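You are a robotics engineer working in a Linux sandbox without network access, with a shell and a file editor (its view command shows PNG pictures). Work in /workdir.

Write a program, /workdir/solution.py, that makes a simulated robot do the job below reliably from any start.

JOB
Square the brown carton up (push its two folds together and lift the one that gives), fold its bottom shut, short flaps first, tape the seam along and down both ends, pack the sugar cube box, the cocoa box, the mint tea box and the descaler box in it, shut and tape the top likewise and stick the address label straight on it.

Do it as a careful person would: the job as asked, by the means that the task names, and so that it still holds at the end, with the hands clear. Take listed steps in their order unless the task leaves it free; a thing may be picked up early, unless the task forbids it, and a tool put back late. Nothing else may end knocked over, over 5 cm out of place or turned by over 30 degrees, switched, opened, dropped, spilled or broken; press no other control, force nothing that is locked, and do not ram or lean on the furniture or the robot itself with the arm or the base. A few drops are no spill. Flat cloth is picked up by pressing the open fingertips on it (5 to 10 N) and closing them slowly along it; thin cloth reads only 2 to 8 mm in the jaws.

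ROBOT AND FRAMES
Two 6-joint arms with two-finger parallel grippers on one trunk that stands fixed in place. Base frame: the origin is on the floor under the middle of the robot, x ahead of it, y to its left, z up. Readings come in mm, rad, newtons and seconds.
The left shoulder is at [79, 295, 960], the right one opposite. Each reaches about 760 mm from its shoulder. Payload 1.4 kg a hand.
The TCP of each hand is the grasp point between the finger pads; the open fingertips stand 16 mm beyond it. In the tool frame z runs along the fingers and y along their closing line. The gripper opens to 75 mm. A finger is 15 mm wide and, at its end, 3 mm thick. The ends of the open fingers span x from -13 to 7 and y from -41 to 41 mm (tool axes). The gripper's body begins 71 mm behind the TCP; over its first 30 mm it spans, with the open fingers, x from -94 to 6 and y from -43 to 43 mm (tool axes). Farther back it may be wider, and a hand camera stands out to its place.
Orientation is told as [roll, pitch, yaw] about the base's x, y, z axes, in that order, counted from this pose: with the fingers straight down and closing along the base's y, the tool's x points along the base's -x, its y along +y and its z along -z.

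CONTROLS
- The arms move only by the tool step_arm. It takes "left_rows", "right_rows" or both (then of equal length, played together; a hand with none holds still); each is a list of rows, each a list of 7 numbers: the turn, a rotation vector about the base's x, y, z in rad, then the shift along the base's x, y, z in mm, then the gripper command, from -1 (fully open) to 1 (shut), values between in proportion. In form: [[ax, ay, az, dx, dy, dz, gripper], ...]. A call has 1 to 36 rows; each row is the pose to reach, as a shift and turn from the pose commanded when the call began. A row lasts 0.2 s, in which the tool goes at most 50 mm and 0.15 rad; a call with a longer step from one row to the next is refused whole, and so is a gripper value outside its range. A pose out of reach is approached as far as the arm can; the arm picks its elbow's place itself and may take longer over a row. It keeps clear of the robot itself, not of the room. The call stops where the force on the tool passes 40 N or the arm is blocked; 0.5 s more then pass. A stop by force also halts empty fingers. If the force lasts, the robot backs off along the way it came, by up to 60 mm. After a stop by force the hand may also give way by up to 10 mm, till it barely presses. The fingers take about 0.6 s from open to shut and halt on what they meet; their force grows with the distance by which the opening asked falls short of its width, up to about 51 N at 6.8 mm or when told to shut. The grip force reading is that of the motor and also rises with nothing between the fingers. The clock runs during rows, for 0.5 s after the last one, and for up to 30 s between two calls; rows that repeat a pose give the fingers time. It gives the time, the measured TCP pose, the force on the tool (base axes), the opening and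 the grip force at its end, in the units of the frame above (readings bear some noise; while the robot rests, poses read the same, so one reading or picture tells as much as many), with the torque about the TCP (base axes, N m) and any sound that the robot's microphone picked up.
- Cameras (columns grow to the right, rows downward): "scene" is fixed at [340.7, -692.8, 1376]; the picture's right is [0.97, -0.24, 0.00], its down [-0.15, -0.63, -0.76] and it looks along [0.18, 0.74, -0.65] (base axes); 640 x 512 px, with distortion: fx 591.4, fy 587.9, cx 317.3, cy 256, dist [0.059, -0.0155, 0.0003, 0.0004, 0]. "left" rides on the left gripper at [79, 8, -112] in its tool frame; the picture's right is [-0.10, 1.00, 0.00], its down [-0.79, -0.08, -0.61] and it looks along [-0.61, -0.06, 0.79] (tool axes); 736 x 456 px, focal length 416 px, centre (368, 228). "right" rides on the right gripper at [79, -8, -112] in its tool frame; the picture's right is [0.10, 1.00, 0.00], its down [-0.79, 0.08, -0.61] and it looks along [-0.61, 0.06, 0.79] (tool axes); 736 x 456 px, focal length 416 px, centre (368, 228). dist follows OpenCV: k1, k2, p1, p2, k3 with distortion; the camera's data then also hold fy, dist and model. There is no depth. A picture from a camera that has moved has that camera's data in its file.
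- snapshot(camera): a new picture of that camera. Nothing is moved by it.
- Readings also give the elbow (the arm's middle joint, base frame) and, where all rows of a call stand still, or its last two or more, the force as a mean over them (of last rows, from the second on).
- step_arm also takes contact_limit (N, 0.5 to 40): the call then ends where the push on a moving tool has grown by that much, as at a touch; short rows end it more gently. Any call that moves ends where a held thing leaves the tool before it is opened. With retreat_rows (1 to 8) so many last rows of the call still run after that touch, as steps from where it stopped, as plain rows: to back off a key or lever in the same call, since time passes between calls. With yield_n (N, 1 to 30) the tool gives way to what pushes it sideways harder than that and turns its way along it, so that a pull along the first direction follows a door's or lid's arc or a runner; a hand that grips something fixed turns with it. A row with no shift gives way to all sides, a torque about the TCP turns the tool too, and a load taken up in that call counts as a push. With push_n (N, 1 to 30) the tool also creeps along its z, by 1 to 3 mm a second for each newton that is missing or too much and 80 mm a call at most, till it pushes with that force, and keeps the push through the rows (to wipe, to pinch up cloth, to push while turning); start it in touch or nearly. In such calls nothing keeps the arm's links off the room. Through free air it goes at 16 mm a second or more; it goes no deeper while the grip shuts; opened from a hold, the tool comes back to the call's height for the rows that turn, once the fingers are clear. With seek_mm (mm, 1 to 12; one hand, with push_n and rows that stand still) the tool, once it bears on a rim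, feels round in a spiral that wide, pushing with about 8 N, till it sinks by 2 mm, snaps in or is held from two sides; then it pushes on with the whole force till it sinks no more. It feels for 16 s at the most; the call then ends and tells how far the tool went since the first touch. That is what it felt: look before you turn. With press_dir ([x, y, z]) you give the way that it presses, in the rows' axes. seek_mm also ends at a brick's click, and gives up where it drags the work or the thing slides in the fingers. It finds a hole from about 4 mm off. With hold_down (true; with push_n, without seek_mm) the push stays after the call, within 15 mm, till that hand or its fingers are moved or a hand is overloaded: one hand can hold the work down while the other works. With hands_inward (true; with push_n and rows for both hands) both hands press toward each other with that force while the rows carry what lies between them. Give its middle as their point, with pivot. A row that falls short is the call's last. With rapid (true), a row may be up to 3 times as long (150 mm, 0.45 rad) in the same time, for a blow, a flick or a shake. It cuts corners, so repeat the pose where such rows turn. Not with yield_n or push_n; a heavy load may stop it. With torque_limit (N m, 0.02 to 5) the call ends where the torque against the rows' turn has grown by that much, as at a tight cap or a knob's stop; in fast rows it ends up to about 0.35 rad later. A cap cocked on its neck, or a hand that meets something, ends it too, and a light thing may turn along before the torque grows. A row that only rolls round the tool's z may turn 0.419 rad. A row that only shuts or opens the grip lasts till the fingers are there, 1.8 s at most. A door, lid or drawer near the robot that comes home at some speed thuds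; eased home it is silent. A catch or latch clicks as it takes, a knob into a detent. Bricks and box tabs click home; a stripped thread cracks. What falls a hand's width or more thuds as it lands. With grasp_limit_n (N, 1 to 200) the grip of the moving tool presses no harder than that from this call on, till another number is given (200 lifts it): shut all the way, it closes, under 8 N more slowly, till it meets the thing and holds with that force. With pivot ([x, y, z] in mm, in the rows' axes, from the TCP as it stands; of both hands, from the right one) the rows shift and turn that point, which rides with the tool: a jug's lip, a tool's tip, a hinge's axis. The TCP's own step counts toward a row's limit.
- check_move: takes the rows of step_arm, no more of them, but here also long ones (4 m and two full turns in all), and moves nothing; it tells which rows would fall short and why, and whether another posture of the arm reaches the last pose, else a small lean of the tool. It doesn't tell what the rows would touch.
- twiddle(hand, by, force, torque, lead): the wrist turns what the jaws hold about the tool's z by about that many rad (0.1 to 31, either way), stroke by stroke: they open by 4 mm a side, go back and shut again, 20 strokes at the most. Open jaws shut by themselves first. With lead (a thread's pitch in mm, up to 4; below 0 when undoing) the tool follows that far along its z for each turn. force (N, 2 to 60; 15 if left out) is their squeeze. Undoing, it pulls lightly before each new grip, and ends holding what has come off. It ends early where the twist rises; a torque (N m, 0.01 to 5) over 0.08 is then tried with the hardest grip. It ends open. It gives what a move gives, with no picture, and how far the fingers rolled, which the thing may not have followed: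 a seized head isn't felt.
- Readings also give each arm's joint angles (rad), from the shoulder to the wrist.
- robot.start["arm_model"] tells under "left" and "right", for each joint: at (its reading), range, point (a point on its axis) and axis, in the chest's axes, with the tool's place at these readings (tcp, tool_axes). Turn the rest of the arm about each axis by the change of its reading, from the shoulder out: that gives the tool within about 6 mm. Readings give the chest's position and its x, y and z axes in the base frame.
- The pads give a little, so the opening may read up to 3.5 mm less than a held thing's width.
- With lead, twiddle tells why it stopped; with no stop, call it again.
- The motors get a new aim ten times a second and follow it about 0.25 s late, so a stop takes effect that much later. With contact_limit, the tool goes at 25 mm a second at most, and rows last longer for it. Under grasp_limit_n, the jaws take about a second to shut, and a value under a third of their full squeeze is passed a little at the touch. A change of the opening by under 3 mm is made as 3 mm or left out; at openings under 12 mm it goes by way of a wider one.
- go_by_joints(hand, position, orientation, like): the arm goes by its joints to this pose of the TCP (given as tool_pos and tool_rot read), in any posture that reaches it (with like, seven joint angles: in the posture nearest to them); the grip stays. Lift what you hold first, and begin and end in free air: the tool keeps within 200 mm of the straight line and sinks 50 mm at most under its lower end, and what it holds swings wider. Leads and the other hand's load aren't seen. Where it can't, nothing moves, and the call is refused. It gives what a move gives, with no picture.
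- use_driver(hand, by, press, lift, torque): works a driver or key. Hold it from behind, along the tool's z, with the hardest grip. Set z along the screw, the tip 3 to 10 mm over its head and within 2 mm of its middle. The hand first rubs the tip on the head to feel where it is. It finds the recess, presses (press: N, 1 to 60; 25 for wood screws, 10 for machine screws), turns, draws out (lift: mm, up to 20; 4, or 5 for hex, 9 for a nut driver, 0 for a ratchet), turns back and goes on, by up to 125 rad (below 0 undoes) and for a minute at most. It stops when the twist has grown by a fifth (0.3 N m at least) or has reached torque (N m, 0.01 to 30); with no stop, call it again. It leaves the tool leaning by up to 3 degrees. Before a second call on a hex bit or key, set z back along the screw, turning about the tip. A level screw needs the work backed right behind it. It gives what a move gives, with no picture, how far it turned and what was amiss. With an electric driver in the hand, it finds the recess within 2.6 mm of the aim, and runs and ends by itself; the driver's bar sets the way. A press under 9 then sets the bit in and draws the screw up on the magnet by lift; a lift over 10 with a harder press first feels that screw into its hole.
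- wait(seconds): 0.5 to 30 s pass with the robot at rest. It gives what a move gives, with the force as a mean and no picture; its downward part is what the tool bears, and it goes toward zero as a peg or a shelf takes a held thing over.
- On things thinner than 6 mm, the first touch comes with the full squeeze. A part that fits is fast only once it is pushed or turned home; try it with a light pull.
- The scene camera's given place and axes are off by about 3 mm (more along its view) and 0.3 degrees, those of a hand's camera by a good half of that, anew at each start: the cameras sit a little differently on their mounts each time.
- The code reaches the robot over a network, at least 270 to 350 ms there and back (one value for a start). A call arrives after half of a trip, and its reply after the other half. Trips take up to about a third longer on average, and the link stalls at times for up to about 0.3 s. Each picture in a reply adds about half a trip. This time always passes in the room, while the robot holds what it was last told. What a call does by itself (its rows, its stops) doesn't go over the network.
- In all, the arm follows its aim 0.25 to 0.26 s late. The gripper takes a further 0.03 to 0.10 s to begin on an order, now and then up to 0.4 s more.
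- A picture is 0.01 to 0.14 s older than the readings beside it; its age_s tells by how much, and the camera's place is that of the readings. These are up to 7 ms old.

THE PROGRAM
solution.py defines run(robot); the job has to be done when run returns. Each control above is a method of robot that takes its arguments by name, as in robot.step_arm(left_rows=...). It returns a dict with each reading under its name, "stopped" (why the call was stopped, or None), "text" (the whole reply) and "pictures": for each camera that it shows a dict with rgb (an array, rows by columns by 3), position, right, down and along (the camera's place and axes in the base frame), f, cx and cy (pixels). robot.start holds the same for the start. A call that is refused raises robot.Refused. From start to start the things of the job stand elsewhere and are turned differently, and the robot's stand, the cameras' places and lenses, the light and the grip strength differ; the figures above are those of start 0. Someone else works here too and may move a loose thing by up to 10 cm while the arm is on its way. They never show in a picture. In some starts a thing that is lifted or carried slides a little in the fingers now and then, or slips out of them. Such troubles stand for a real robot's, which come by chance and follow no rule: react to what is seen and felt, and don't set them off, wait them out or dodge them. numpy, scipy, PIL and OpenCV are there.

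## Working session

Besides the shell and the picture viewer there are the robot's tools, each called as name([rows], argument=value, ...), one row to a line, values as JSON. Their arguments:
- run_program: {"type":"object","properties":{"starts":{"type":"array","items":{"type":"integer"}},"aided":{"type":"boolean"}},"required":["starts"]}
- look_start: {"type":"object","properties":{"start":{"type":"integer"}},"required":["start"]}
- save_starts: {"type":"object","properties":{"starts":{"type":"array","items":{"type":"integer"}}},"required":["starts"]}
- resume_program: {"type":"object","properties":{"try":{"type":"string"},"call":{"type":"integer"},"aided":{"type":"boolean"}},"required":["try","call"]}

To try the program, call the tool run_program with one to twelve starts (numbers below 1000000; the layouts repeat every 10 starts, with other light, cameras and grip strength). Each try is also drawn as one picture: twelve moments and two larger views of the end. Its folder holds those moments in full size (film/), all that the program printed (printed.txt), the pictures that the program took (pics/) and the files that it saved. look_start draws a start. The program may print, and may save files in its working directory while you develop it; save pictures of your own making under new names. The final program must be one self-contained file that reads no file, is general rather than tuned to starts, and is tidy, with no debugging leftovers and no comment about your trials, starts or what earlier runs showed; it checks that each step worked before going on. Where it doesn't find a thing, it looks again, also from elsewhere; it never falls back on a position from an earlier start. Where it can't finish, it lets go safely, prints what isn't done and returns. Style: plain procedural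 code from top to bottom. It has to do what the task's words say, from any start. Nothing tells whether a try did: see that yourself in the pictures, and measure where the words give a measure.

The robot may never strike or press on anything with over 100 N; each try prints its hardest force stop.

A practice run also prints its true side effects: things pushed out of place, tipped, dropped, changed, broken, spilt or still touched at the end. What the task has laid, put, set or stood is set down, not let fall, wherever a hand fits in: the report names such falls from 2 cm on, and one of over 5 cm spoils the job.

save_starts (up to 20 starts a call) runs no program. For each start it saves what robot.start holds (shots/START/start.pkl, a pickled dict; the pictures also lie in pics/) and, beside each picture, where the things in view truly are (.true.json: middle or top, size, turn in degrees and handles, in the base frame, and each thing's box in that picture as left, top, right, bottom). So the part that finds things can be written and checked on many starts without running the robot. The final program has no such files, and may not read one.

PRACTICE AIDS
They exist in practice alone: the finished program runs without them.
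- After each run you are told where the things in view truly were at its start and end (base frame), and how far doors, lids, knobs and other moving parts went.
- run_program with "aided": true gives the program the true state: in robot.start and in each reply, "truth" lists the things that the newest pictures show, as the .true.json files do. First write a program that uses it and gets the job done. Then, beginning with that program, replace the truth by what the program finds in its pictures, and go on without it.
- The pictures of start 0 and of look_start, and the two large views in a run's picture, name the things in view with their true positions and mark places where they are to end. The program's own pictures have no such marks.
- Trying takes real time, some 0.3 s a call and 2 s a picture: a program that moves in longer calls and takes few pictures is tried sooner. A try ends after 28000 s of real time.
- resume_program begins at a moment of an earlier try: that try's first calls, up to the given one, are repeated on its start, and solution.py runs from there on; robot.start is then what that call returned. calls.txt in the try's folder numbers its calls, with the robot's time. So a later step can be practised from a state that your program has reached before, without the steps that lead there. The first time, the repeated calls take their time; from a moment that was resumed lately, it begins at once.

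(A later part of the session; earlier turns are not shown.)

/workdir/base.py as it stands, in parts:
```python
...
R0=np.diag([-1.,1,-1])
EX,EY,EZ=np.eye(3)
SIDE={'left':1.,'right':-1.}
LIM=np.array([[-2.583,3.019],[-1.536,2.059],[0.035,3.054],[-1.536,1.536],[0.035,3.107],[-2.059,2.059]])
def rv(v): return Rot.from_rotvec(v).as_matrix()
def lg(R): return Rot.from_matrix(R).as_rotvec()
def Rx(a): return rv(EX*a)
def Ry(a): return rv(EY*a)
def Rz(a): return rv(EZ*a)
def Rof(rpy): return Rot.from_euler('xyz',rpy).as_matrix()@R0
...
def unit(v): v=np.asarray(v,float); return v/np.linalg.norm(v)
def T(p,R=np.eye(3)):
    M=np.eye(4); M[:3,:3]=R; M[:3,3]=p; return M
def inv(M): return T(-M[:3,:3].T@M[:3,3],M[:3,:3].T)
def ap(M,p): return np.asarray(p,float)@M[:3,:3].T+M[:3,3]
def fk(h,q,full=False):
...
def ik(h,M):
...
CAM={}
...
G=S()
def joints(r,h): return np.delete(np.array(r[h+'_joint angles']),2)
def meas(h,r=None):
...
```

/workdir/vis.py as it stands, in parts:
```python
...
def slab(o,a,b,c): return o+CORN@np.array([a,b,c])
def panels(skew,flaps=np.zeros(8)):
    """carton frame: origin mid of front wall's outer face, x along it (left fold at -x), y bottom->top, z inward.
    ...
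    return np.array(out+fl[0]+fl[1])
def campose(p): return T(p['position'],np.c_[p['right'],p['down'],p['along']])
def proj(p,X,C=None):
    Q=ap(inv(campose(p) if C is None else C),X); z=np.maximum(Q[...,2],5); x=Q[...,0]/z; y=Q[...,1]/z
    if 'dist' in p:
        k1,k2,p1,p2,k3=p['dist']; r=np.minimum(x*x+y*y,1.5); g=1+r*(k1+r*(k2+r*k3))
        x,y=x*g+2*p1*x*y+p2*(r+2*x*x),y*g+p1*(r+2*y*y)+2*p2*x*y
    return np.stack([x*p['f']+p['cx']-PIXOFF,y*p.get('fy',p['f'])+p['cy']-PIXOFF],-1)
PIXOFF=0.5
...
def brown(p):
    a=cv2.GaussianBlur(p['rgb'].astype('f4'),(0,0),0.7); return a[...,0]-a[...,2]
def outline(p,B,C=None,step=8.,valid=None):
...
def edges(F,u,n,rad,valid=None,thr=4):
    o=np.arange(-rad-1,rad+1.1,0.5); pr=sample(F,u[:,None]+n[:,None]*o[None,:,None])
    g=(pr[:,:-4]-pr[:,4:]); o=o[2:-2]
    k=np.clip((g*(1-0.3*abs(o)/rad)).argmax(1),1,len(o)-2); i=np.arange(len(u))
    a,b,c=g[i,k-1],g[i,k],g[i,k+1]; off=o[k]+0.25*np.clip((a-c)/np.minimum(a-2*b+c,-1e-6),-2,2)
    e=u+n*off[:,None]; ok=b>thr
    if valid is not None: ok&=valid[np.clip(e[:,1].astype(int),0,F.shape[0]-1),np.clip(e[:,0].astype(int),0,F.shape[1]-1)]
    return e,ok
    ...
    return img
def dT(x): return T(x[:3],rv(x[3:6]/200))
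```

View /workdir/tmp/m.png

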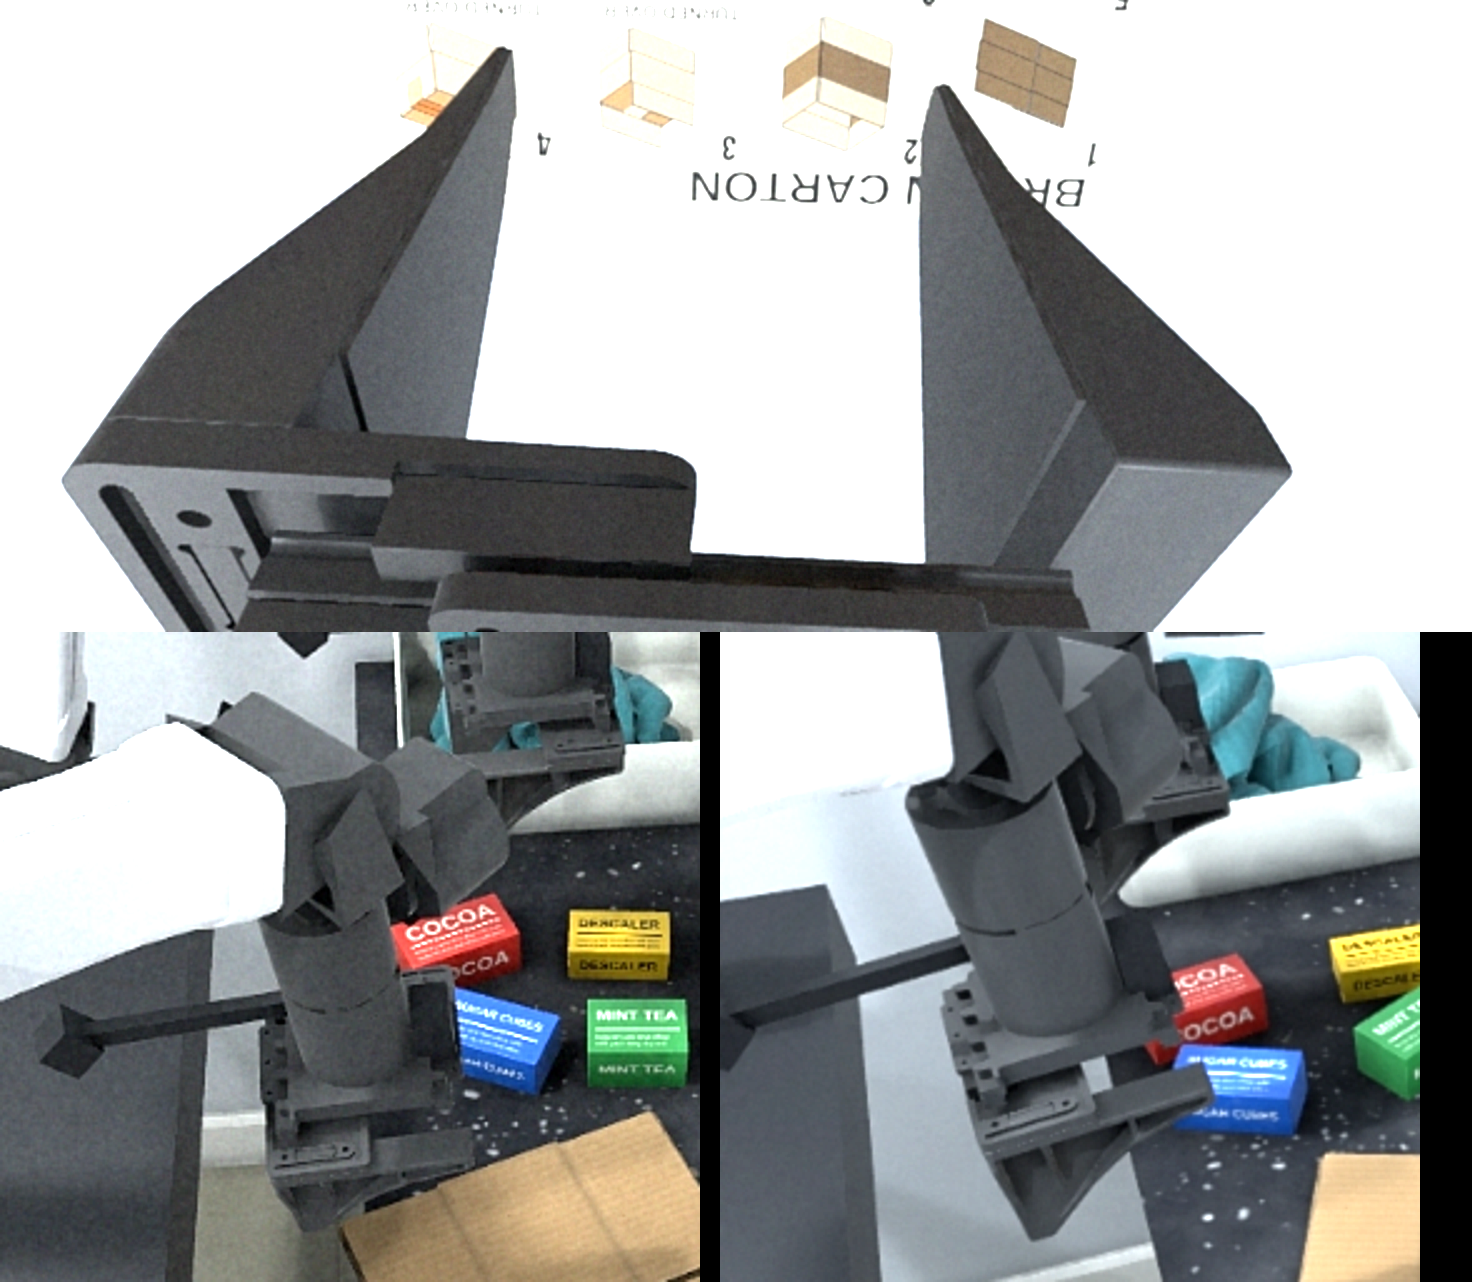

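```bash
cd /workdir; python3 - <<'EOF'
s=open('base.py').read()
i=s.index('def joints(r,h)')
s=s[:i]+'''G.cal={h:np.zeros(18) for h in SIDE}; G.scene=np.zeros(6)
def dT(x): return T(x[:3],rv(np.asarray(x[3:6])/200))
def basefix(h,c): 
    o=T([60,300*SIDE[h],960.]); return o@dT(c[6:12])@inv(o)
def ikq(h,M):
    q=ik(h,M)
    if q is None: raise ValueError(f'unreachable {h} {M[:3,3]}')
    return q
def true(h,M,c=None):
    c=G.cal[h] if c is None else c
    return basefix(h,c)@fk(h,ikq(h,M)+c[:6]/200)
def qread(h,M):
    q=ik(h,inv(basefix(h,G.cal[h]))@M)
    return None if q is None else q-G.cal[h][:6]/200
def read(h,M):
    q=qread(h,M)
    if q is None: raise ValueError(f'unreachable {h} {M[:3,3]}')
    return fk(h,q)
def room(h,M):
    q=qread(h,M)
    if q is None: return -1.
    return float(min((q-LIM[:,0]).min(),(LIM[:,1]-q).min(),q[2]-0.45))
def joints(r,h): return np.delete(np.array(r[h+'_joint angles']),2)
def meas(h,r=None):
    r=r or G.last
    return T(r[h+'_tool_pos'],Rof(r[h+'_tool_rot']))
def here(h): return true(h,meas(h))
def aim(h): return true(h,G.cmd[h])
def force(h): return np.array(G.last.get(h+'_mean force',G.last[h+'_wrist_force']))
def width(h): return G.last[h+'_gripper_width']
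LOGF=None
def log(*a):
    global LOGF
    LOGF=LOGF or open('dbg.txt','w'); print(*a,file=LOGF,flush=True)
def init(robot):
    G.robot=robot; G.last=robot.start; G.n=0; G.log=[]; G.truth={}
    if 'left_tool_pos' in G.last:
        G.cmd={h:meas(h) for h in SIDE}; G.grip={h:-1. for h in SIDE}
def save(name):
    pickle.dump({k:v for k,v in G.__dict__.items() if k not in('robot','log')},open(f'st_{name}.pkl','wb')); print('SAVED',name,'call',G.n)
def load(robot,path):
    G.__dict__.update(pickle.load(open('/workdir/runs/'+path+'.pkl','rb'))); G.robot=robot; G.log=[]
def interp(A,B,t):
    return T(A[:3,3]+(B[:3,3]-A[:3,3])*t,rv(lg(B[:3,:3]@A[:3,:3].T)*t)@A[:3,:3])
def nsteps(A,B,v,w=None):
    w=w or min(0.13,v*0.005)
    return max(1,int(np.ceil(max(np.linalg.norm(B[:3,3]-A[:3,3])/v,np.linalg.norm(lg(B[:3,:3]@A[:3,:3].T))/w))))
def play(paths,grips={},quiet=False,**kw):
    n=len(next(iter(paths.values())))
    for i in range(0,n,36):
        args={}; Q={h:[read(h,M) for M in P[i:i+36]] for h,P in paths.items()}
        for h,P in Q.items():
            C=G.cmd[h]; g=grips.get(h,G.grip[h]); g=np.broadcast_to(g,n)
            args[h+'_rows']=[[round(float(x),5) for x in list(lg(M[:3,:3]@C[:3,:3].T))+list(M[:3,3]-C[:3,3])+[gg]] for M,gg in zip(P,g[i:i+36])]
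        r=G.robot.step_arm(**args,**kw); G.n+=1; G.last=r
        short=[k for k in r if 'out of reach' in k]
        for h,P in Q.items():
            G.cmd[h]=meas(h) if r['stopped'] or short or 'push_n' in kw or 'yield_n' in kw else P[-1]
            G.grip[h]=args[h+'_rows'][-1][6]
        extra=[l for l in r['text'].split('\\n') if not l.startswith(('left_','right_','chest','clock','left joints','right joints'))]
        if not quiet or extra:
            log(f'#{G.n} t={r["clock"]}',*[f'{h[0].upper()} {here(h)[:3,3]} e={meas(h)[:3,3]-P[-1][:3,3]} r={np.degrees(lg(meas(h)[:3,:3]@P[-1][:3,:3].T))} F={force(h)} w={width(h)}/{r[h+"_grasp_force"]};' for h,P in Q.items()],extra or '')
        if r['stopped'] or short: break
    return r
def move(v=35,w=None,hold=0,grips={},**kw):
    goals={h:kw.pop(h) for h in SIDE if h in kw}
    goals={h:(g if isinstance(g,list) else [g]) for h,g in goals.items()}
    paths={h:[] for h in goals}; cur={h:aim(h) for h in goals}
    for k in range(len(next(iter(goals.values())))):
        n=max(nsteps(cur[h],goals[h][k],v,w) for h in goals)
        for h in goals:
            paths[h]+=[interp(cur[h],goals[h][k],(i+1)/n) for i in range(n)]; cur[h]=goals[h][k]
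    for h in goals:
        paths[h]+=[cur[h]]*hold
        m=min(room(h,M) for M in paths[h])
        if m<0.01: log('MARGIN',h,m,qread(h,min(paths[h],key=lambda M:room(h,M))))
    return play(paths,grips,**kw)
def settle(tol=1.5,n=3,**goals):
    for k in range(n):
        new={}
        for h,M in goals.items():
            H=here(h); e=M[:3,3]-H[:3,3]; w=lg(M[:3,:3]@H[:3,:3].T); A=aim(h)
            if np.linalg.norm(e)>tol or np.linalg.norm(w)>tol*0.012: new[h]=T(A[:3,3]+e,rv(w)@A[:3,:3])
        if not new: break
        move(v=10,hold=1,quiet=True,**new)
    log('   settled',*[(h,here(h)[:3,3]-M[:3,3]) for h,M in goals.items()])
def jmove(v=42,grips={},quiet=False,**goals):
    qs={h:(qread(h,aim(h)),qread(h,M)) for h,M in goals.items()}
    for h,M in goals.items(): assert room(h,M)>0,(h,qs[h][1])
    n=2
    while True:
        P={h:[true(h,fk(h,a+(b-a)*i/n)) for i in range(n+1)] for h,(a,b) in qs.items()}
        if max(nsteps(a,b,v,0.13) for p in P.values() for a,b in zip(p,p[1:]))==1: break
        n+=1+n//6
    return play({h:p[1:] for h,p in P.items()},grips,quiet)
def grip(h,g,n=3,**kw): return play({h:[aim(h)]*n},{h:g},**kw)
def gap(w): return 1-2*w/75
def wait(s): G.last=G.robot.wait(seconds=s); G.n+=1
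def shift(M,d): return T(M[:3,3]+np.asarray(d,float),M[:3,:3])
def snap(c):
    r=G.robot.snapshot(camera=c); G.n+=1
    p=r['pictures'][c]; G.truth={t['name']:t for t in r.get('truth',[])}
    p['raw']=T(p['position'],np.c_[p['right'],p['down'],p['along']]); p['name']=c
    if c!='scene': p['hand']=meas(c); p['mount']=inv(meas(c))@p['raw']; p['width']=width(c)
    p['pose']=campose(p)
    G.log.append(dict(n=G.n,cam=c,pic=p,truth=G.truth,hands={h:here(h) for h in SIDE},read={k:v for k,v in G.last.items() if k not in('pictures','truth')}))
    return p
def campose(p,c=None):
    h=p['name']
    if h=='scene': return p['raw']@dT(G.scene if c is None else c)
    c=G.cal[h] if c is None else c
    return true(h,p['hand'],c)@p['mount']@dT(c[12:])
def dump(): pickle.dump(G.log,open('log.pkl','wb'))
def view(h,target,az,el,dist,row=110,col=368,roll=0.):
    d=np.array([np.cos(az)*np.cos(el),np.sin(az)*np.cos(el),-np.sin(el)])
    r=np.array([-np.sin(az),np.cos(az),0]); Rc=np.c_[r,np.cross(d,r),d]@Rz(roll)
    ray=unit([(col-368)/416,(row-228)/416,1]); ax=np.cross(ray,EZ); 
    Rc=Rc@rv(unit(ax)*np.arccos(ray[2])) if np.linalg.norm(ax)>1e-6 else Rc
    return T(np.asarray(target,float)-d*dist,Rc)@inv(CAM[h])
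def say(*names):
    o=[]
    for n,t in G.truth.items():
        if any(k in n for k in names):
            n=n.replace('brown carton ','').replace(' flap','').replace('bottom','b').replace('top','t')
            o.append(f"{n}={t['now']:.0f}" if 'now' in t else f"{n}={t.get('centre',t.get('top'))},y{t.get('yaw')},t{t.get('tilt')}")
    log('   TRUE',' | '.join(sorted(o)))
'''
open('base.py','w').write(s)
s=open('vis.py').read()
s=s.replace("def campose(p): return T(p['position'],np.c_[p['right'],p['down'],p['along']])\n","").replace("inv(campose(p) if C is None else C)","inv(p['pose'] if C is None else C)").replace("def dT(x): return T(x[:3],rv(x[3:6]/200))\n","")
s+='''
FINGER=np.array([(7,0,16),(-13,0,16),(7,3.5,16),(-13,3.5,16),(7,0,-71),(7,32,-62),(7,32,-71),(7,8,-8),(-62,0,-48),(-62,0,-71),(-62,26,-62),(-62,26,-71)],float)
def handparts(w):
    out=[]
    for s in(1,-1):
        f=FINGER*[1,s,1]+[0,s*w/2,0]; out.append(f)
        out.append(slab(np.array([-96,s*w/2,-72.]),EX*60,EY*s*24,EZ*22))
        out.append(slab(np.array([-36,s*(w/2+32),-84.]),EX*46,EY*-s*72,EZ*22))
    out.append(slab(np.array([-94,-43,-101.]),EX*100,EY*86,EZ*30))
    out.append(slab(np.array([-76,-32,-240.]),EX*64,EY*64,EZ*140))
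    return out
def paint(m,p,X,C=None):
    if ap(inv(p['pose'] if C is None else C),X)[:,2].min()>15:
        cv2.fillConvexPoly(m,cv2.convexHull(np.clip(proj(p,X,C),-5e3,5e3).astype('i4')),1)
def fingerfree(p,grow=12):
    m=np.zeros(p['rgb'].shape[:2],'u1')
    for X in handparts(p['width'])[:-1]: paint(m,p,X,p['mount'])
    return cv2.dilate(m,np.ones((2*grow+1,2*grow+1),'u1'))==0
def backproj(p,u,z):
    K=np.array([[p['f'],0,p['cx']-PIXOFF],[0,p.get('fy',p['f']),p['cy']-PIXOFF],[0,0,1]])
    x=cv2.undistortPoints(np.asarray(u,float).reshape(-1,1,2),K,np.array(p.get('dist',np.zeros(5)),float))[:,0]
    d=np.c_[x,np.ones(len(x))]@p['pose'][:3,:3].T; o=p['pose'][:3,3]
    return o+d*((z-o[2])/d[:,2])[:,None]
def topview(p,z,x0,x1,y0,y1,s=0.5):
    X,Y=np.meshgrid(np.arange(x0,x1,1/s),np.arange(y0,y1,1/s))
    u=proj(p,np.stack([X,Y,X*0+z],-1)).astype('f4')
    return cv2.remap(p['rgb'],u[...,0],u[...,1],cv2.INTER_LINEAR)
def iscard(rgb):
    a=cv2.GaussianBlur(rgb.astype('f4'),(0,0),1); R,Gr,B=a.transpose(2,0,1); s=R+Gr+B+1
    return ((R-B)/s>0.08)&((R-B)/s<0.29)&((Gr-B)/(R-B+1e-3)>0.33)&((Gr-B)/(R-B+1e-3)<0.75)&(R-B>10)
FLAT=panels(np.radians(2.2))
def fitpose(p,B,C,rads,valid=None):
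    F=brown(p); V=B.reshape(-1,3); x=np.zeros(6)
    for rad in rads:
        I,J,t,u,n=outline(p,B,C@dT(x),valid=valid)
        if len(u)<20: return C,np.eye(6),0.
        e,ok=edges(F,u,n,rad,valid,6); X=V[I]*(1-t)+V[J]*t
        f=lambda x: np.r_[((proj(p,X,C@dT(x))-e)*n).sum(1)[ok],x*0.01*rad]
        s=least_squares(f,x,loss='cauchy',f_scale=rad/4); x=s.x
    return C@dT(x),s.jac.T@s.jac,(abs(f(x)[:-6])<1.2).sum()/len(u)
def find_flat(p):
    m=cv2.morphologyEx(iscard(topview(p,760,150,800,-500,400)).astype('u1'),cv2.MORPH_CLOSE,np.ones((5,5),'u1'))
    m=cv2.morphologyEx(m,cv2.MORPH_OPEN,np.ones((15,15),'u1'))
    c=max(cv2.findContours(m,cv2.RETR_EXTERNAL,cv2.CHAIN_APPROX_NONE)[0],key=cv2.contourArea)
    (cx,cy),(a,b),ang=cv2.minAreaRect(c); yaw=np.radians(ang+(90 if b>a else 0)); yaw=yaw%np.pi-np.pi
    TC=T([150+2*cx,-500+2*cy,750],Rz(yaw))@T([-75,0,0]); x=np.zeros(3); F=brown(p)
    pose=lambda x: TC@T([x[0],x[1],0],Rz(x[2]/200))
    for rad in (12,6,3,2):
        I,J,t,u,n=outline(p,ap(pose(x),FLAT)); e,ok=edges(F,u,n,rad); V=FLAT.reshape(-1,3); X=V[I]*(1-t)+V[J]*t
        f=lambda x: ((proj(p,ap(pose(x),X))-e)*n).sum(1)[ok]
        x=least_squares(f,x,loss='cauchy',f_scale=rad/4).x
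    return pose(x),(abs(f(x))<1.2).sum()/len(u)
HANDPTS=np.array([(0,40,16),(0,-40,16),(-94,60,-60),(-94,-60,-60),(100,0,-112),(-44,0,-240.)])
def okpose(h,q):
    P=ap(fk(h,q),HANDPTS)
    return P[:,2].min()>850 and P[:,0].max()<620 and P[:,0].min()>200 and (P[:,1]*SIDE[h]).min()>-250
PRIOR=np.r_[2.5,6,6,8,6,8, 10,5,4,1.5,3,1.5, 2,2,3,0.8,0.8,0.8]
def calib_views(h,TC,q0,n):
    rng=np.random.default_rng(1)
    P=ap(TC,[(u,w,5) for u,w in [(-105,-120),(-105,0),(-105,120),(75,125),(75,-125),(255,-125),(255,0),(255,125)]])
    cand=[]
    for k in range(20000):
        q=rng.uniform(LIM[:,0]+0.15,LIM[:,1]-0.15); q[0]=rng.uniform(-0.3,1.3); q[2]=rng.uniform(0.6,2.6)
        q[3]=rng.uniform(1.9,3.5)-q[1]-q[2]
        if abs(q[3])>1.4 or not okpose(h,q): continue
        C=fk(h,q)@CAM[h]; X=ap(inv(C),P)
        if X[:,2].min()<80 or X[:,2].mean()>420: continue
        u=X[:,:2]/X[:,2:]*416+[368,228]
        vis=(u[:,0]>15)&(u[:,0]<720)&(u[:,1]>15)&((u[:,1]<160)|((u[:,1]<340)&(u[:,0]>275)&(u[:,0]<445))|((u[:,1]<270)&(abs(u[:,0]-368)>260)))
        if vis.sum()<5: continue
        J=[]
        for d in np.diag(PRIOR):
            E=inv(C)@basefix(h,d)@fk(h,q+d[:6]/200)@CAM[h]@dT(d[12:]); J.append(np.r_[ap(E,X.mean(0))-X.mean(0),lg(E[:3,:3])*100])
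        cand.append((q,np.array(J)@np.array(J).T))
        if len(cand)>=80: break
    H=np.eye(18); pick=[]
    for k in range(n):
        i=max(range(len(cand)),key=lambda i:np.linalg.slogdet(H+cand[i][1])[1]); q,Hi=cand.pop(i); H=H+Hi; pick.append(q)
    out=[]
    while pick:
        q=pick.pop(int(np.argmin([abs(q-q0).max() for q in pick])))
        if all(okpose(h,q0+(q-q0)*t) for t in np.linspace(0.1,1,10)): out.append(q); q0=q
    return out
def adjust(obs,TC):
    """obs: (picture, camera pose in carton frame, information)"""
    Ls=[np.linalg.cholesky(np.linalg.inv(np.linalg.inv(H)+np.diag([.5,.5,.5,1,1,1])*(0.02 if p['name']=='scene' else 0.3))).T for p,C,H in obs]
    def f(x):
        c={'left':x[:18],'right':x[18:36],'scene':x[36:42]}; A=inv(TC@T([x[42],x[43],0],Rz(x[44]/200))); r=[]
        for (p,C,H),L in zip(obs,Ls):
            E=inv(C)@A@campose(p,c[p['name']]); r.append(L@np.r_[E[:3,3],lg(E[:3,:3])*200]*0.6)
        return np.concatenate(r+[x[:18]/PRIOR,x[18:36]/PRIOR,x[36:42]/[3,3,6,1,1,1],x[42:]/30])
    s=least_squares(f,np.r_[G.cal['left'],G.cal['right'],G.scene,0,0,0],loss='soft_l1',f_scale=2,max_nfev=10); x=s.x
    G.cal={'left':x[:18],'right':x[18:36]}; G.scene=x[36:42]
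    log('adjust rms',np.sqrt(np.mean(s.fun**2)).round(2),x[:18],x[18:36],x[36:])
    return TC@T([x[42],x[43],0],Rz(x[44]/200))
PARKQ=np.array([-0.9,0.0,1.7,1.2,1.57,0]); HOMEQ=np.array([0.3,0.2,1.5,1.2,1.57,0])
def park(*hs): jmove(**{h:true(h,fk(h,PARKQ)) for h in hs or SIDE})
def home(*hs): jmove(**{h:true(h,fk(h,HOMEQ)) for h in hs or SIDE})
def calibrate():
    park(); p=snap('scene'); TC,sc=find_flat(p); log('flat',TC[:3,3],np.degrees(lg(TC[:3,:3])),sc)
    C,H,sc=fitpose(p,FLAT,inv(TC)@p['pose'],(3,2)); obs=[(p,C,H)]
    for h in ('right','left'):
        home(h); scs=[]
        for k,q in enumerate(calib_views(h,TC,HOMEQ,12)):
            jmove(quiet=True,**{h:true(h,fk(h,q))}); p=snap(h)
            C,H,sc=fitpose(p,FLAT,inv(TC)@p['pose'],(50,30,15,8,4,3),fingerfree(p)); scs.append(round(sc,2))
            if sc>0.75:
                obs.append((p,C,H))
                if k<3: TC=adjust(obs,TC)
        log(h,scs); TC=adjust(obs,TC)
        home(h); park(h)
    log('flat',TC[:3,3],np.degrees(lg(TC[:3,:3])))
    G.TC=TC
'''
open('vis.py','w').write(s)
EOF
cat > exp.py <<'EOF'
def run(robot):
    init(robot); calibrate(); save('cal'); dump()
EOF
cat > mk.sh <<'EOF'
cat base.py vis.py $@ exp.py > solution.py
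EOF
sh mk.sh; python3 - <<'EOF'
from solution import *
from PIL import Image
L=pickle.load(open('runs/005_start2/log.pkl','rb'))
p=L[1]['pic']; p['raw']=p['pose']=T(p['position'],np.c_[p['right'],p['down'],p['along']])
TC,sc=find_flat(p); print(TC,sc)
t=time.time(); print(len(calib_views('right',TC,HOMEQ,12)),time.time()-t)
l=L[5]; p=l['pic']; p['raw']=p['pose']=T(p['position'],np.c_[p['right'],p['down'],p['along']]); p['mount']=CAM['right']; p['width']=75
im=p['rgb'].copy(); im[fingerfree(p,0),1]=200; Image.fromarray(im).save('tmp/m.png')
EOF
```

```text
[[ -0.    1.    0.  455.4]
 [ -1.   -0.    0.   46.9]
 [  0.    0.    1.  750. ]
 [  0.    0.    0.    1. ]] 0.9938271604938271
11 1.076441764831543
```

View /workdir/tmp/m.png

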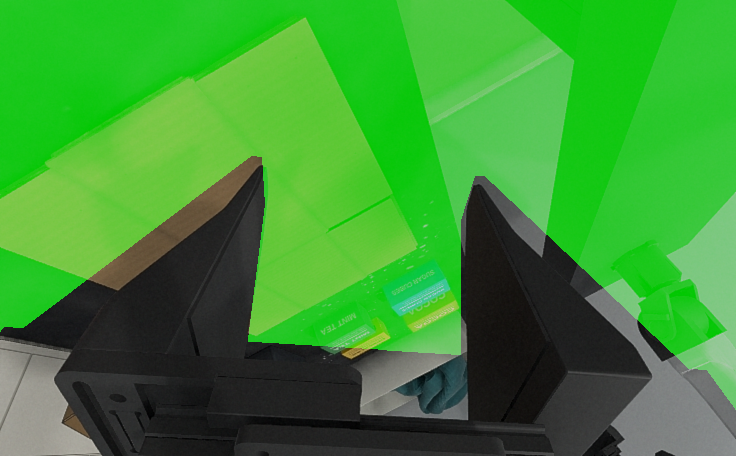

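```bash
cd /workdir; sed -i 's/(7,32,-62),(7,32,-71),(7,8,-8)/(7,23,-62),(7,23,-71),(7,6,-8)/; s/(-62,26,-62),(-62,26,-71)/(-62,23,-62),(-62,23,-71)/; s/s\*(w\/2+32),-84.\]),EX\*46,EY\*-s\*72,EZ\*22/s*(w\/2+23),-80.]),EX*44,EY*-s*62,EZ*18/' vis.py; sh mk.sh
```

```text
(no output)
```

run_program(starts=[2], aided=true)

```text
start 2: the program ran to its end; ended at 89 s after 48 calls; force stops 0; side effects: none; picture: runs/006_start2/film.png
truly, at the start (base frame, mm): brown carton middle [455.0, 44.0, 752.0], turned -90.0 degrees; sugar cube box middle [360.0, 244.0, 768.0], turned 0.0 degrees; brown carton inside top [410.0, 44.0, 828.0], turned -90.0 degrees; cocoa box middle [360.0, 344.0, 770.0], turned 0.0 degrees; mint tea box middle [485.0, 244.0, 770.0], turned 0.0 degrees; descaler box middle [485.0, 344.0, 765.0], turned 0.0 degrees; address label middle [614.0, 269.0, 825.0], turned -90.0 degrees; brown carton front bottom flap middle [366.0, 44.0, 752.0], turned to 0.0 degrees (shut 90.0, open 0.0); brown carton left bottom flap middle [370.0, 74.0, 758.0], turned to 0.0 degrees (shut 90.0, open 0.0); brown carton back bottom flap middle [366.0, -106.0, 761.0], turned to 0.0 degrees (shut 90.0, open 0.0); brown carton right bottom flap middle [370.0, -136.0, 754.0], turned to -0.0 degrees (shut 90.0, open 0.0); brown carton left wall middle [455.0, 74.0, 758.0], turned to 2.0 degrees (shut 90.0, open 0.0); brown carton back wall middle [455.0, -106.0, 761.0], turned to 178.0 degrees (shut 90.0, open 0.0); brown carton right wall middle [455.0, -136.0, 754.0], turned to 2.0 degrees (shut 90.0, open 0.0); brown carton left top flap middle [540.0, 74.0, 758.0], turned to 0.0 degrees (shut 90.0, open 0.0); brown carton front top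 flap middle [544.0, 44.0, 752.0], turned to 0.0 degrees (shut 90.0, open 0.0)
truly, at the end (base frame, mm): sugar cube box middle [360.0, 244.0, 768.0], turned 0.0 degrees; brown carton inside top [410.0, 44.0, 828.0], turned -90.0 degrees; cocoa box middle [360.0, 344.0, 770.0], turned 0.0 degrees; mint tea box middle [485.0, 244.0, 770.0], turned 0.0 degrees; descaler box middle [485.0, 344.0, 765.0], turned 0.0 degrees; address label middle [614.0, 269.0, 825.0], turned -90.0 degrees; teal t-shirt middle [438.0, 592.0, 799.0], its own corners (two of the hem, then the upper outer ends) [[445.0, 500.0, 758.0], [420.0, 603.0, 757.0], [562.0, 512.0, 767.0], [378.0, 525.0, 756.0]], the middle of its top edge [469.0, 701.0, 759.0], 12% lying open; kit crate middle [460.0, 601.0, 792.0], turned 0.0 degrees; red tape gun middle [479.0, -331.0, 779.0], turned 0.0 degrees
truly, parts that move: brown carton front bottom flap turns from 90 (shut) to 0 (open) degrees: 0 at the start, 0 to 0 on the way, 0 at the end; brown carton left bottom flap turns from 90 (shut) to 0 (open) degrees: 0 at the start, 0 to 0 on the way, 0 at the end; brown carton back bottom flap turns from 90 (shut) to 0 (open) degrees: 0 at the start, 0 to 0 on the way, 0 at the end; brown carton right bottom flap turns from 90 (shut) to 0 (open) degrees: -0 at the start, -0 to -0 on the way, -0 at the end; brown carton left wall turns from 90 (shut) to 0 (open) degrees: 2 at the start, 2 to 2 on the way, 2 at the end; brown carton back wall turns from 90 (shut) to 0 (open) degrees: 178 at the start, 178 to 178 on the way, 178 at the end; brown carton right wall turns from 90 (shut) to 0 (open) degrees: 2 at the start, 2 to 2 on the way, 2 at the end; brown carton left top flap turns from 90 (shut) to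 0 (open) degrees: 0 at the start, 0 to 0 on the way, 0 at the end
SAVED cal call 48
```

```bash
cd /workdir; cat $(ls -d runs/* | tail -1)/dbg.txt; tail -2 $(ls -d runs/* | tail -1)/calls.txt
```

```text
#1 t=4.3 L [ 236.9  523.3 1006.7] e=[-0.6 -0.2 -1.4] r=[-0.5  0.9  0.3] F=[3.5 3.4 1.9] w=75.0/0.1; R [ 237.4 -523.  1006.4] e=[-0.1  0.5 -1.7] r=[ 0.4  0.6 -0.4] F=[ 3.4 -1.9  2. ] w=75.0/0.0; 
flat [455.3  46.9 750. ] [ -0.   -0.  -90.1] 0.9818181818181818
#3 t=7.7 R [ 379.  -200.1 1002.1] e=[-3.8 -0.1 -0.7] r=[0.1 0.2 0.4] F=[-4.7 -2.1 -3.9] w=75.0/0.1; 
adjust rms 0.34 [0. 0. 0. 0. 0. 0. 0. 0. 0. 0. 0. 0. 0. 0. 0. 0. 0. 0.] [  0.2  -2.    0.8  -7.9   1.2  12.3 -11.5   2.9  -1.7  -0.3  -0.7   0.1   0.4  -0.6   0.1  -0.1  -0.    0.1] [ 1.3  0.2 -1.1  0.1  0.1 -0.   0.4  1.8 -0. ]
adjust rms 0.37 [0. 0. 0. 0. 0. 0. 0. 0. 0. 0. 0. 0. 0. 0. 0. 0. 0. 0.] [ -0.2  -0.8   0.8  -7.3  -0.3  12.  -11.6   2.5  -1.7  -1.1  -2.   -0.1   0.3  -0.4   0.8  -0.3  -0.1  -0. ] [ 1.3  0.1 -0.9  0.1  0.1 -0.1 -0.4 -0.1  0.1]
adjust rms 0.39 [0. 0. 0. 0. 0. 0. 0. 0. 0. 0. 0. 0. 0. 0. 0. 0. 0. 0.] [ -0.2  -0.6   0.7  -7.2  -1.   12.3 -11.3   2.4  -2.6  -1.5  -2.3  -0.1  -0.   -0.    0.1  -0.3  -0.3  -0.1] [ 1.2  0.1 -0.8  0.1  0.1 -0.1 -0.   0.  -0. ]
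right [np.float64(0.99), np.float64(1.0), np.float64(1.0), np.float64(0.88), np.float64(1.0), np.float64(0.99), np.float64(0.77), np.float64(0.99), np.float64(0.94), np.float64(1.0), np.float64(1.0)]
adjust rms 0.93 [0. 0. 0. 0. 0. 0. 0. 0. 0. 0. 0. 0. 0. 0. 0. 0. 0. 0.] [ -1.    2.3  -1.4  -7.7  -1.2  11.2 -11.9   2.2  -4.6  -1.3  -2.8  -0.3   0.3   0.8  -4.4   0.   -0.5  -0.3] [ 1.2 -0.  -0.7  0.2  0.  -0.2 -0.3 -0.2  0.2]
#26 t=47.5 R [ 382.8 -193.5  998.1] e=[ 1.8 -0.4 -2.8] r=[-0.7  0.3  0.6] F=[1.5 0.7 1.3] w=75.0/0.0; 
#27 t=50.3 R [ 235.2 -531.9 1005.9] e=[ 1.9 -2.7 -1.2] r=[-0.4  0.1 -0.5] F=[ 0.8 -0.6  0.5] w=75.0/0.1; 
#28 t=53.1 L [ 378.8  201.1 1002.5] e=[-4.   1.1 -0.3] r=[-0.5  0.1  0.3] F=[-5.6  2.4 -3.9] w=75.0/0.1; 
adjust rms 0.91 [-0.7  0.5 -0.2  5.3  3.6  2.8  4.   0.3  1.1  0.1 -0.2  0.3  0.2  0.2 -0.3  0.1  0.  -0. ] [ -0.9   2.3  -1.4  -7.7  -1.2  11.2 -12.7   2.   -4.6  -1.3  -2.8  -0.3   0.3   0.8  -4.4   0.   -0.5  -0.3] [ 1.   0.2 -1.2  0.1 -0.  -0.1  0.2 -0.9  0. ]
adjust rms 0.9 [-0.8  2.1 -1.4  6.1  3.1  2.6  4.5  1.5  2.   0.4 -0.3  0.3 -0.1  1.  -1.3  0.1 -0.1 -0.1] [ -0.9   2.3  -1.4  -7.7  -1.2  11.2 -13.    1.4  -4.6  -1.3  -2.8  -0.3   0.3   0.8  -4.4   0.   -0.5  -0.3] [ 1.1  0.3 -1.6  0.1 -0.  -0.2  0.6 -0.3  0.1]
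adjust rms 0.88 [-0.6  1.7 -0.2  5.4  3.   2.8  4.9  1.8  2.   0.4 -0.6  0.2 -0.1  1.2 -1.3  0.1 -0.1 -0.1] [ -0.9   2.3  -1.4  -7.7  -1.2  11.2 -13.1   1.2  -4.6  -1.3  -2.7  -0.3   0.3   0.8  -4.4   0.   -0.5  -0.3] [ 1.1  0.4 -1.7  0.  -0.1 -0.2  0.1 -0.2  0.1]
left [np.float64(0.97), np.float64(0.99), np.float64(1.0), np.float64(0.9), np.float64(1.0), np.float64(0.96), np.float64(0.88), np.float64(0.98), np.float64(0.41)]
adjust rms 0.89 [-0.8  4.7 -1.4  5.5  1.3  2.4  4.1  0.4  0.2  2.2 -2.8  0.3  0.7  1.8 -3.4 -0.6  0.1 -0. ] [ -1.    2.3  -1.4  -7.7  -1.2  11.2 -12.8   1.9  -4.6  -1.3  -2.8  -0.3   0.3   0.8  -4.4   0.   -0.5  -0.3] [ 1.   0.2 -1.2  0.1 -0.  -0.1 -0.5  0.5 -0.1]
#47 t=85.9 L [382.  203.8 999.2] e=[-1.1  0.1 -1.2] r=[-0.7 -0.2 -0.4] F=[-3.5  2.  -3.8] w=75.0/0.0; 
#48 t=88.8 L [ 239.1  524.8 1007.2] e=[ 2.4  3.2 -1.1] r=[ 0.5  0.5 -0.5] F=[3.6 3.8 2.5] w=75.0/0.0; 
flat [455.9  47.  750. ] [ -0.   -0.  -90.1]
47 85.9 s step_arm
48 88.8 s step_arm
```

```bash
cd /workdir; cat > exp.py <<'EOF'
TIP=np.array([-3,0,16.])
def tip(p,R): return T(np.asarray(p,float)-R@TIP,R)
def run(robot):
    load(robot,'006_start2/st_cal'); C=G.TC
    B=Rz(lg(C[:3,:3])[2]+np.pi/2)
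    RL=B@Rx(-0.35)@Ry(-0.15)@R0; RR=B@Rx(0.35)@Ry(-0.15)@R0
    P=lambda u,z,w=0: ap(C,[u,w,z])
    jmove(left=tip(P(-120,110),RL),right=tip(P(270,110),RR),grips={'left':1,'right':1})
    l=tip(P(-120,15),RL); r=tip(P(270,15),RR)
    move(left=l,right=r,v=25); settle(left=l,right=r)
    l=tip(P(-120,3),RL); r=tip(P(270,3),RR)
    move(left=shift(aim('left'),[0,0,-12]),right=shift(aim('right'),[0,0,-12]),v=5); settle(left=l,right=r)
    snap('scene'); say('carton')
    al,ar=aim('left'),aim('right'); U=C[:3,0]
    for d in (10,14,18,22):
        move(left=shift(al,U*d),right=shift(ar,-U*d),v=4,hold=2)
    snap('scene'); say('carton'); save('sq')
    ar=aim('right')
    for a in (10,20,35,50,70,90):
        a=np.radians(a); move(right=shift(ar,U*150*(np.cos(a)-1)+EZ*150*np.sin(a)*(1-0.3*a/1.57)),v=8,hold=2)
        snap('scene'); say('wall','carton inside')
    move(right=shift(aim('right'),U*100),v=10); snap('scene'); say('carton')
    wait(5); snap('scene'); say('carton')
    dump()
EOF
sh mk.sh; cat > last.sh <<'EOF'
D=$(ls -dt runs/*/ | head -1); echo $D; cut -c1-${1:-260} $D/dbg.txt
EOF
```

```text
(no output)
```

resume_program(try="006_start2", call=48, aided=true)

```text
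start 2: the program ran to its end; ended at 130 s after 26 calls; force stops 0; side effects: parcel right is still touched; parcel left is still touched; picture: runs/007_start2/film.png
truly, at the start (base frame, mm): brown carton middle [455.0, 44.0, 752.0], turned -90.0 degrees; sugar cube box middle [360.0, 244.0, 768.0], turned 0.0 degrees; brown carton inside top [410.0, 44.0, 828.0], turned -90.0 degrees; cocoa box middle [360.0, 344.0, 770.0], turned 0.0 degrees; mint tea box middle [485.0, 244.0, 770.0], turned 0.0 degrees; descaler box middle [485.0, 344.0, 765.0], turned 0.0 degrees; address label middle [614.0, 269.0, 825.0], turned -90.0 degrees; brown carton front bottom flap middle [366.0, 44.0, 752.0], turned to 0.0 degrees (shut 90.0, open 0.0); brown carton left bottom flap middle [370.0, 74.0, 758.0], turned to 0.0 degrees (shut 90.0, open 0.0); brown carton back bottom flap middle [366.0, -106.0, 761.0], turned to 0.0 degrees (shut 90.0, open 0.0); brown carton right bottom flap middle [370.0, -136.0, 754.0], turned to -0.0 degrees (shut 90.0, open 0.0); brown carton left wall middle [455.0, 74.0, 758.0], turned to 2.0 degrees (shut 90.0, open 0.0); brown carton back wall middle [455.0, -106.0, 761.0], turned to 178.0 degrees (shut 90.0, open 0.0); brown carton right wall middle [455.0, -136.0, 754.0], turned to 2.0 degrees (shut 90.0, open 0.0); brown carton left top flap middle [540.0, 74.0, 758.0], turned to 0.0 degrees (shut 90.0, open 0.0); brown carton front top flap middle [544.0, 44.0, 752.0], turned to 0.0 degrees (shut 90.0, open 0.0)
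truly, at the end (base frame, mm): brown carton middle [455.0, 61.0, 778.0], turned -91.0 degrees; sugar cube box middle [360.0, 244.0, 768.0], turned 0.0 degrees; brown carton inside top [411.0, 81.0, 853.0], turned -91.0 degrees; cocoa box middle [360.0, 344.0, 770.0], turned 0.0 degrees; mint tea box middle [485.0, 244.0, 770.0], turned 0.0 degrees; descaler box middle [485.0, 344.0, 765.0], turned 0.0 degrees; address label middle [614.0, 269.0, 825.0], turned -90.0 degrees; brown carton left wall middle [455.0, 92.0, 777.0], turned to 2.1 degrees (shut 90.0, open 0.0); brown carton right wall middle [451.0, -113.0, 825.0], turned to 2.1 degrees (shut 90.0, open 0.0); brown carton left bottom flap middle [370.0, 94.0, 778.0], turned to 0.0 degrees (shut 90.0, open 0.0); brown carton back wall middle [452.0, -82.0, 824.0], turned to 177.9 degrees (shut 90.0, open 0.0); brown carton right bottom flap middle [366.0, -111.0, 826.0], turned to -0.0 degrees (shut 90.0, open 0.0); brown carton left top flap middle [540.0, 90.0, 776.0], turned to 0.0 degrees (shut 90.0, open 0.0); brown carton front bottom flap middle [366.0, 63.0, 779.0], turned to 0.0 degrees (shut 90.0, open 0.0); brown carton back bottom flap middle [363.0, -80.0, 825.0], turned to 0.0 degrees (shut 90.0, open 0.0); brown carton front top flap middle [544.0, 59.0, 777.0], turned to 0.0 degrees (shut 90.0, open 0.0)
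truly, parts that move: brown carton front bottom flap turns from 90 (shut) to 0 (open) degrees: 0 at the start, 0 to 0 on the way, 0 at the end; brown carton left bottom flap turns from 90 (shut) to 0 (open) degrees: 0 at the start, 0 to 0 on the way, 0 at the end; brown carton back bottom flap turns from 90 (shut) to 0 (open) degrees: 0 at the start, 0 to 0 on the way, 0 at the end; brown carton right bottom flap turns from 90 (shut) to 0 (open) degrees: -0 at the start, -0 to -0 on the way, -0 at the end; brown carton left wall turns from 90 (shut) to 0 (open) degrees: 2 at the start, 2 to 2.1 on the way, 2.1 at the end; brown carton back wall turns from 90 (shut) to 0 (open) degrees: 178 at the start, 177.9 to 178 on the way, 177.9 at the end; brown carton right wall turns from 90 (shut) to 0 (open) degrees: 2 at the start, 2 to 2.1 on the way, 2.1 at the end; brown carton left top flap turns from 90 (shut) to 0 (open) degrees: 0 at the start, 0 to 0 on the way, 0 at the end
SAVED sq call 58
```

```bash
cd /workdir; sh last.sh
```

```text
runs/007_start2/
#49 t=92.6 L [446.6 175.6 876.5] e=[-4.1  3.4  2. ] r=[0.5 0.2 0.1] F=[-6.7  1.4 -0.3] w=0.0/38.0; R [ 445.9 -230.5  875.7] e=[-4.3 -2.2  1.3] r=[-0.6  0.   0.1] F=[ 1.5 -1.4  1.2] w=0.0/38.5; 
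#50 t=94.2 L [454.  174.5 786.3] e=[3.2 2.4 6.9] r=[ 0.3 -0.7  0.1] F=[ 1.6 -0.1  2.4] w=0.0/38.4; R [ 452.2 -230.8  785.5] e=[ 2.  -2.5  6. ] r=[-0.5 -0.7  0. ] F=[-0.7 -0.7  2.4] w=0.0/38.9; 
   settled ('left', array([ 0.5,  0.1, -0.5])) ('right', array([ 0.2, -0.6, -1.3]))
#52 t=96.8 L [450.6 172.2 766.7] e=[3.1 2.3 6.2] r=[ 0.5 -0.9  0.2] F=[0.9 1.5 1.1] w=0.0/38.3; R [ 451.4 -229.1  767.4] e=[ 3.2 -3.3  5.9] r=[-0.7 -0.7  0.2] F=[-0.2 -2.2  1.6] w=0.0/38.5; 
   settled ('left', array([-0.1, -0. , -0.8])) ('right', array([ 1.2, -0.8, -0.1]))
   TRUE back b=0 | back wall=178 | brown carton=[455.0, 44.0, 752.0],y-90.0,t0 | front b=0 | inside=[410.0, 44.0, 828.0],y-90.0,tNone | left b=0 | left t=0 | left wall=2 | right b=-0 | right wall=2
#54 t=99.2 L [447.3 162.6 764.9] e=[-0.2  2.7  4.3] r=[ 0.3 -0.5  0.1] F=[-2.5  1.   1.7] w=0.0/38.3; R [ 450.2 -218.9  765.9] e=[ 2.  -3.1  4.4] r=[-0.4 -0.5  0.2] F=[ 0.3 -1.   1.6] w=0.0/39.5; 
#55 t=100.6 L [447.1 159.  764.9] e=[-0.4  3.1  4.3] r=[ 0.2 -0.3  0.2] F=[-2.1  1.6  1.9] w=0.0/38.0; R [ 449.5 -215.4  765.7] e=[ 1.3 -3.6  4.2] r=[-0.4 -0.5  0.2] F=[ 0.2 -1.1  0.4] w=0.0/38.4; 
#56 t=102.0 L [447.  158.6 764.6] e=[-0.5  6.8  3.9] r=[ 0.4 -0.2  0.3] F=[-5.6  3.5  3.4] w=0.0/38.4; R [ 449.6 -214.9  765. ] e=[ 1.4 -7.   3.6] r=[-0.8 -0.5  0. ] F=[ 1.1 -2.4  1. ] w=0.0/38.6; 
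#57 t=103.4 L [447.2 158.2 764.5] e=[-0.2 10.5  3.7] r=[ 1.  -0.2  0.3] F=[-3.6  4.7  3.6] w=0.0/38.3; R [ 449.7 -214.4  764.5] e=[  1.4 -10.5   3.2] r=[-1.2 -0.3 -0.2] F=[ 1.4 -3.2  1.9] w=0.0/38.7; 
   TRUE back b=0 | back wall=178 | brown carton=[455.0, 44.0, 752.0],y-90.0,t0 | front b=0 | inside=[410.0, 44.0, 829.0],y-90.0,tNone | left b=0 | left t=0 | left wall=2 | right b=-0 | right wall=2
#59 t=105.9 R [ 443.4 -213.9  773.5] e=[ -5.  -12.3 -12.7] r=[-1.9  1.  -0. ] F=[ 0.2 -3.2 -2.5] w=0.0/38.3; 
   TRUE back wall=178 | inside=[409.0, 46.0, 831.0],y-91.0,tNone | left wall=2 | right wall=2
#61 t=108.2 R [ 445.2 -211.6  796.6] e=[ -3.2 -16.6 -12.3] r=[-2.7  0.8 -0.2] F=[-0.2 -4.2 -2.9] w=0.0/39.2; 
   TRUE back wall=178 | inside=[410.0, 51.0, 838.0],y-91.0,tNone | left wall=2 | right wall=2
#63 t=110.9 R [ 446.6 -206.9  822.7] e=[ -2.  -29.9 -14.2] r=[-5.3  0.8 -0.6] F=[-0.9 -6.8 -2. ] w=0.0/38.6; 
   TRUE back wall=178 | inside=[410.0, 57.0, 845.0],y-91.0,tNone | left wall=2 | right wall=2
#65 t=113.6 R [ 449.2 -200.8  840.4] e=[  0.5 -50.1 -16.1] r=[-9.2  0.6 -1.3] F=[  0.8 -10.6  -0.9] w=0.0/38.1; 
   TRUE back wall=178 | inside=[411.0, 62.0, 849.0],y-90.0,tNone | left wall=2 | right wall=2
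#67 t=116.5 R [ 455.3 -189.5  856.6] e=[  6.4 -83.7 -11.9] r=[-15.9  -0.7  -2.7] F=[ -2.3 -17.1   1.8] w=0.0/38.2; 
   TRUE back wall=178 | inside=[413.0, 69.0, 853.0],y-89.0,tNone | left wall=2 | right wall=2
#69 t=119.5 R [ 466.3 -173.2  863.7] e=[  17.3 -118.6   -1.6] r=[-22.4  -3.1  -4.2] F=[ -4.2 -23.7   4.3] w=0.0/38.5; 
   TRUE back wall=178 | inside=[417.0, 80.0, 854.0],y-87.0,tNone | left wall=2 | right wall=2
#71 t=122.8 R [ 441.8 -184.7  855.6] e=[ -6.8 -30.9  -9.9] r=[-7.7  2.2 -1. ] F=[ 5.2 -4.4  2.2] w=0.0/38.7; 
   TRUE back b=0 | back wall=178 | brown carton=[455.0, 61.0, 778.0],y-91.0,t14 | front b=0 | front t=0 | inside=[411.0, 81.0, 852.0],y-91.0,tNone | left b=0 | left t=0 | left wall=2 | right b=-0 | right wall=2
   TRUE back b=0 | back wall=178 | brown carton=[455.0, 61.0, 778.0],y-91.0,t14 | front b=0 | front t=0 | inside=[411.0, 81.0, 853.0],y-91.0,tNone | left b=0 | left t=0 | left wall=2 | right b=-0 | right wall=2
```

```bash
cd /workdir; cat >> base.py <<'EOF'
KJ=np.array([80,80,80,10,10,10.])
TIP=np.array([-3,0,16.])
def tip(p,R,at=TIP): return T(np.asarray(p,float)-R@at,R)
def jac(h,q,at):
    M=fk(h,q); J=[]
    for d in np.eye(6)*1e-5:
        N=fk(h,q+d); J.append(np.r_[(ap(N,at)-ap(M,at))/1000,lg(N[:3,:3]@M[:3,:3].T)]/1e-5)
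    return np.array(J).T
def press(h,M,F,at=TIP):
    q=qread(h,M); return true(h,fk(h,q+jac(h,q+G.cal[h][:6]/200,at)[:3].T@F/KJ))
def tipof(h,at=TIP): return ap(here(h),at)
EOF
cat > exp.py <<'EOF'
def run(robot):
    load(robot,'007_start2/st_sq'); C=G.TC; U=C[:3,0]
    l,r=here('left'),here('right'); log(tipof('left'),tipof('right'))
    for F in (10,15,20,25,30,35):
        move(left=press('left',l,U*F),right=press('right',r,-U*F),v=8,hold=3)
        snap('scene'); say('wall','carton inside'); log(tipof('left'),tipof('right'))
        if G.truth['brown carton left wall']['now']>8: break
    dump()
EOF
sh mk.sh
```

```text
(no output)
```

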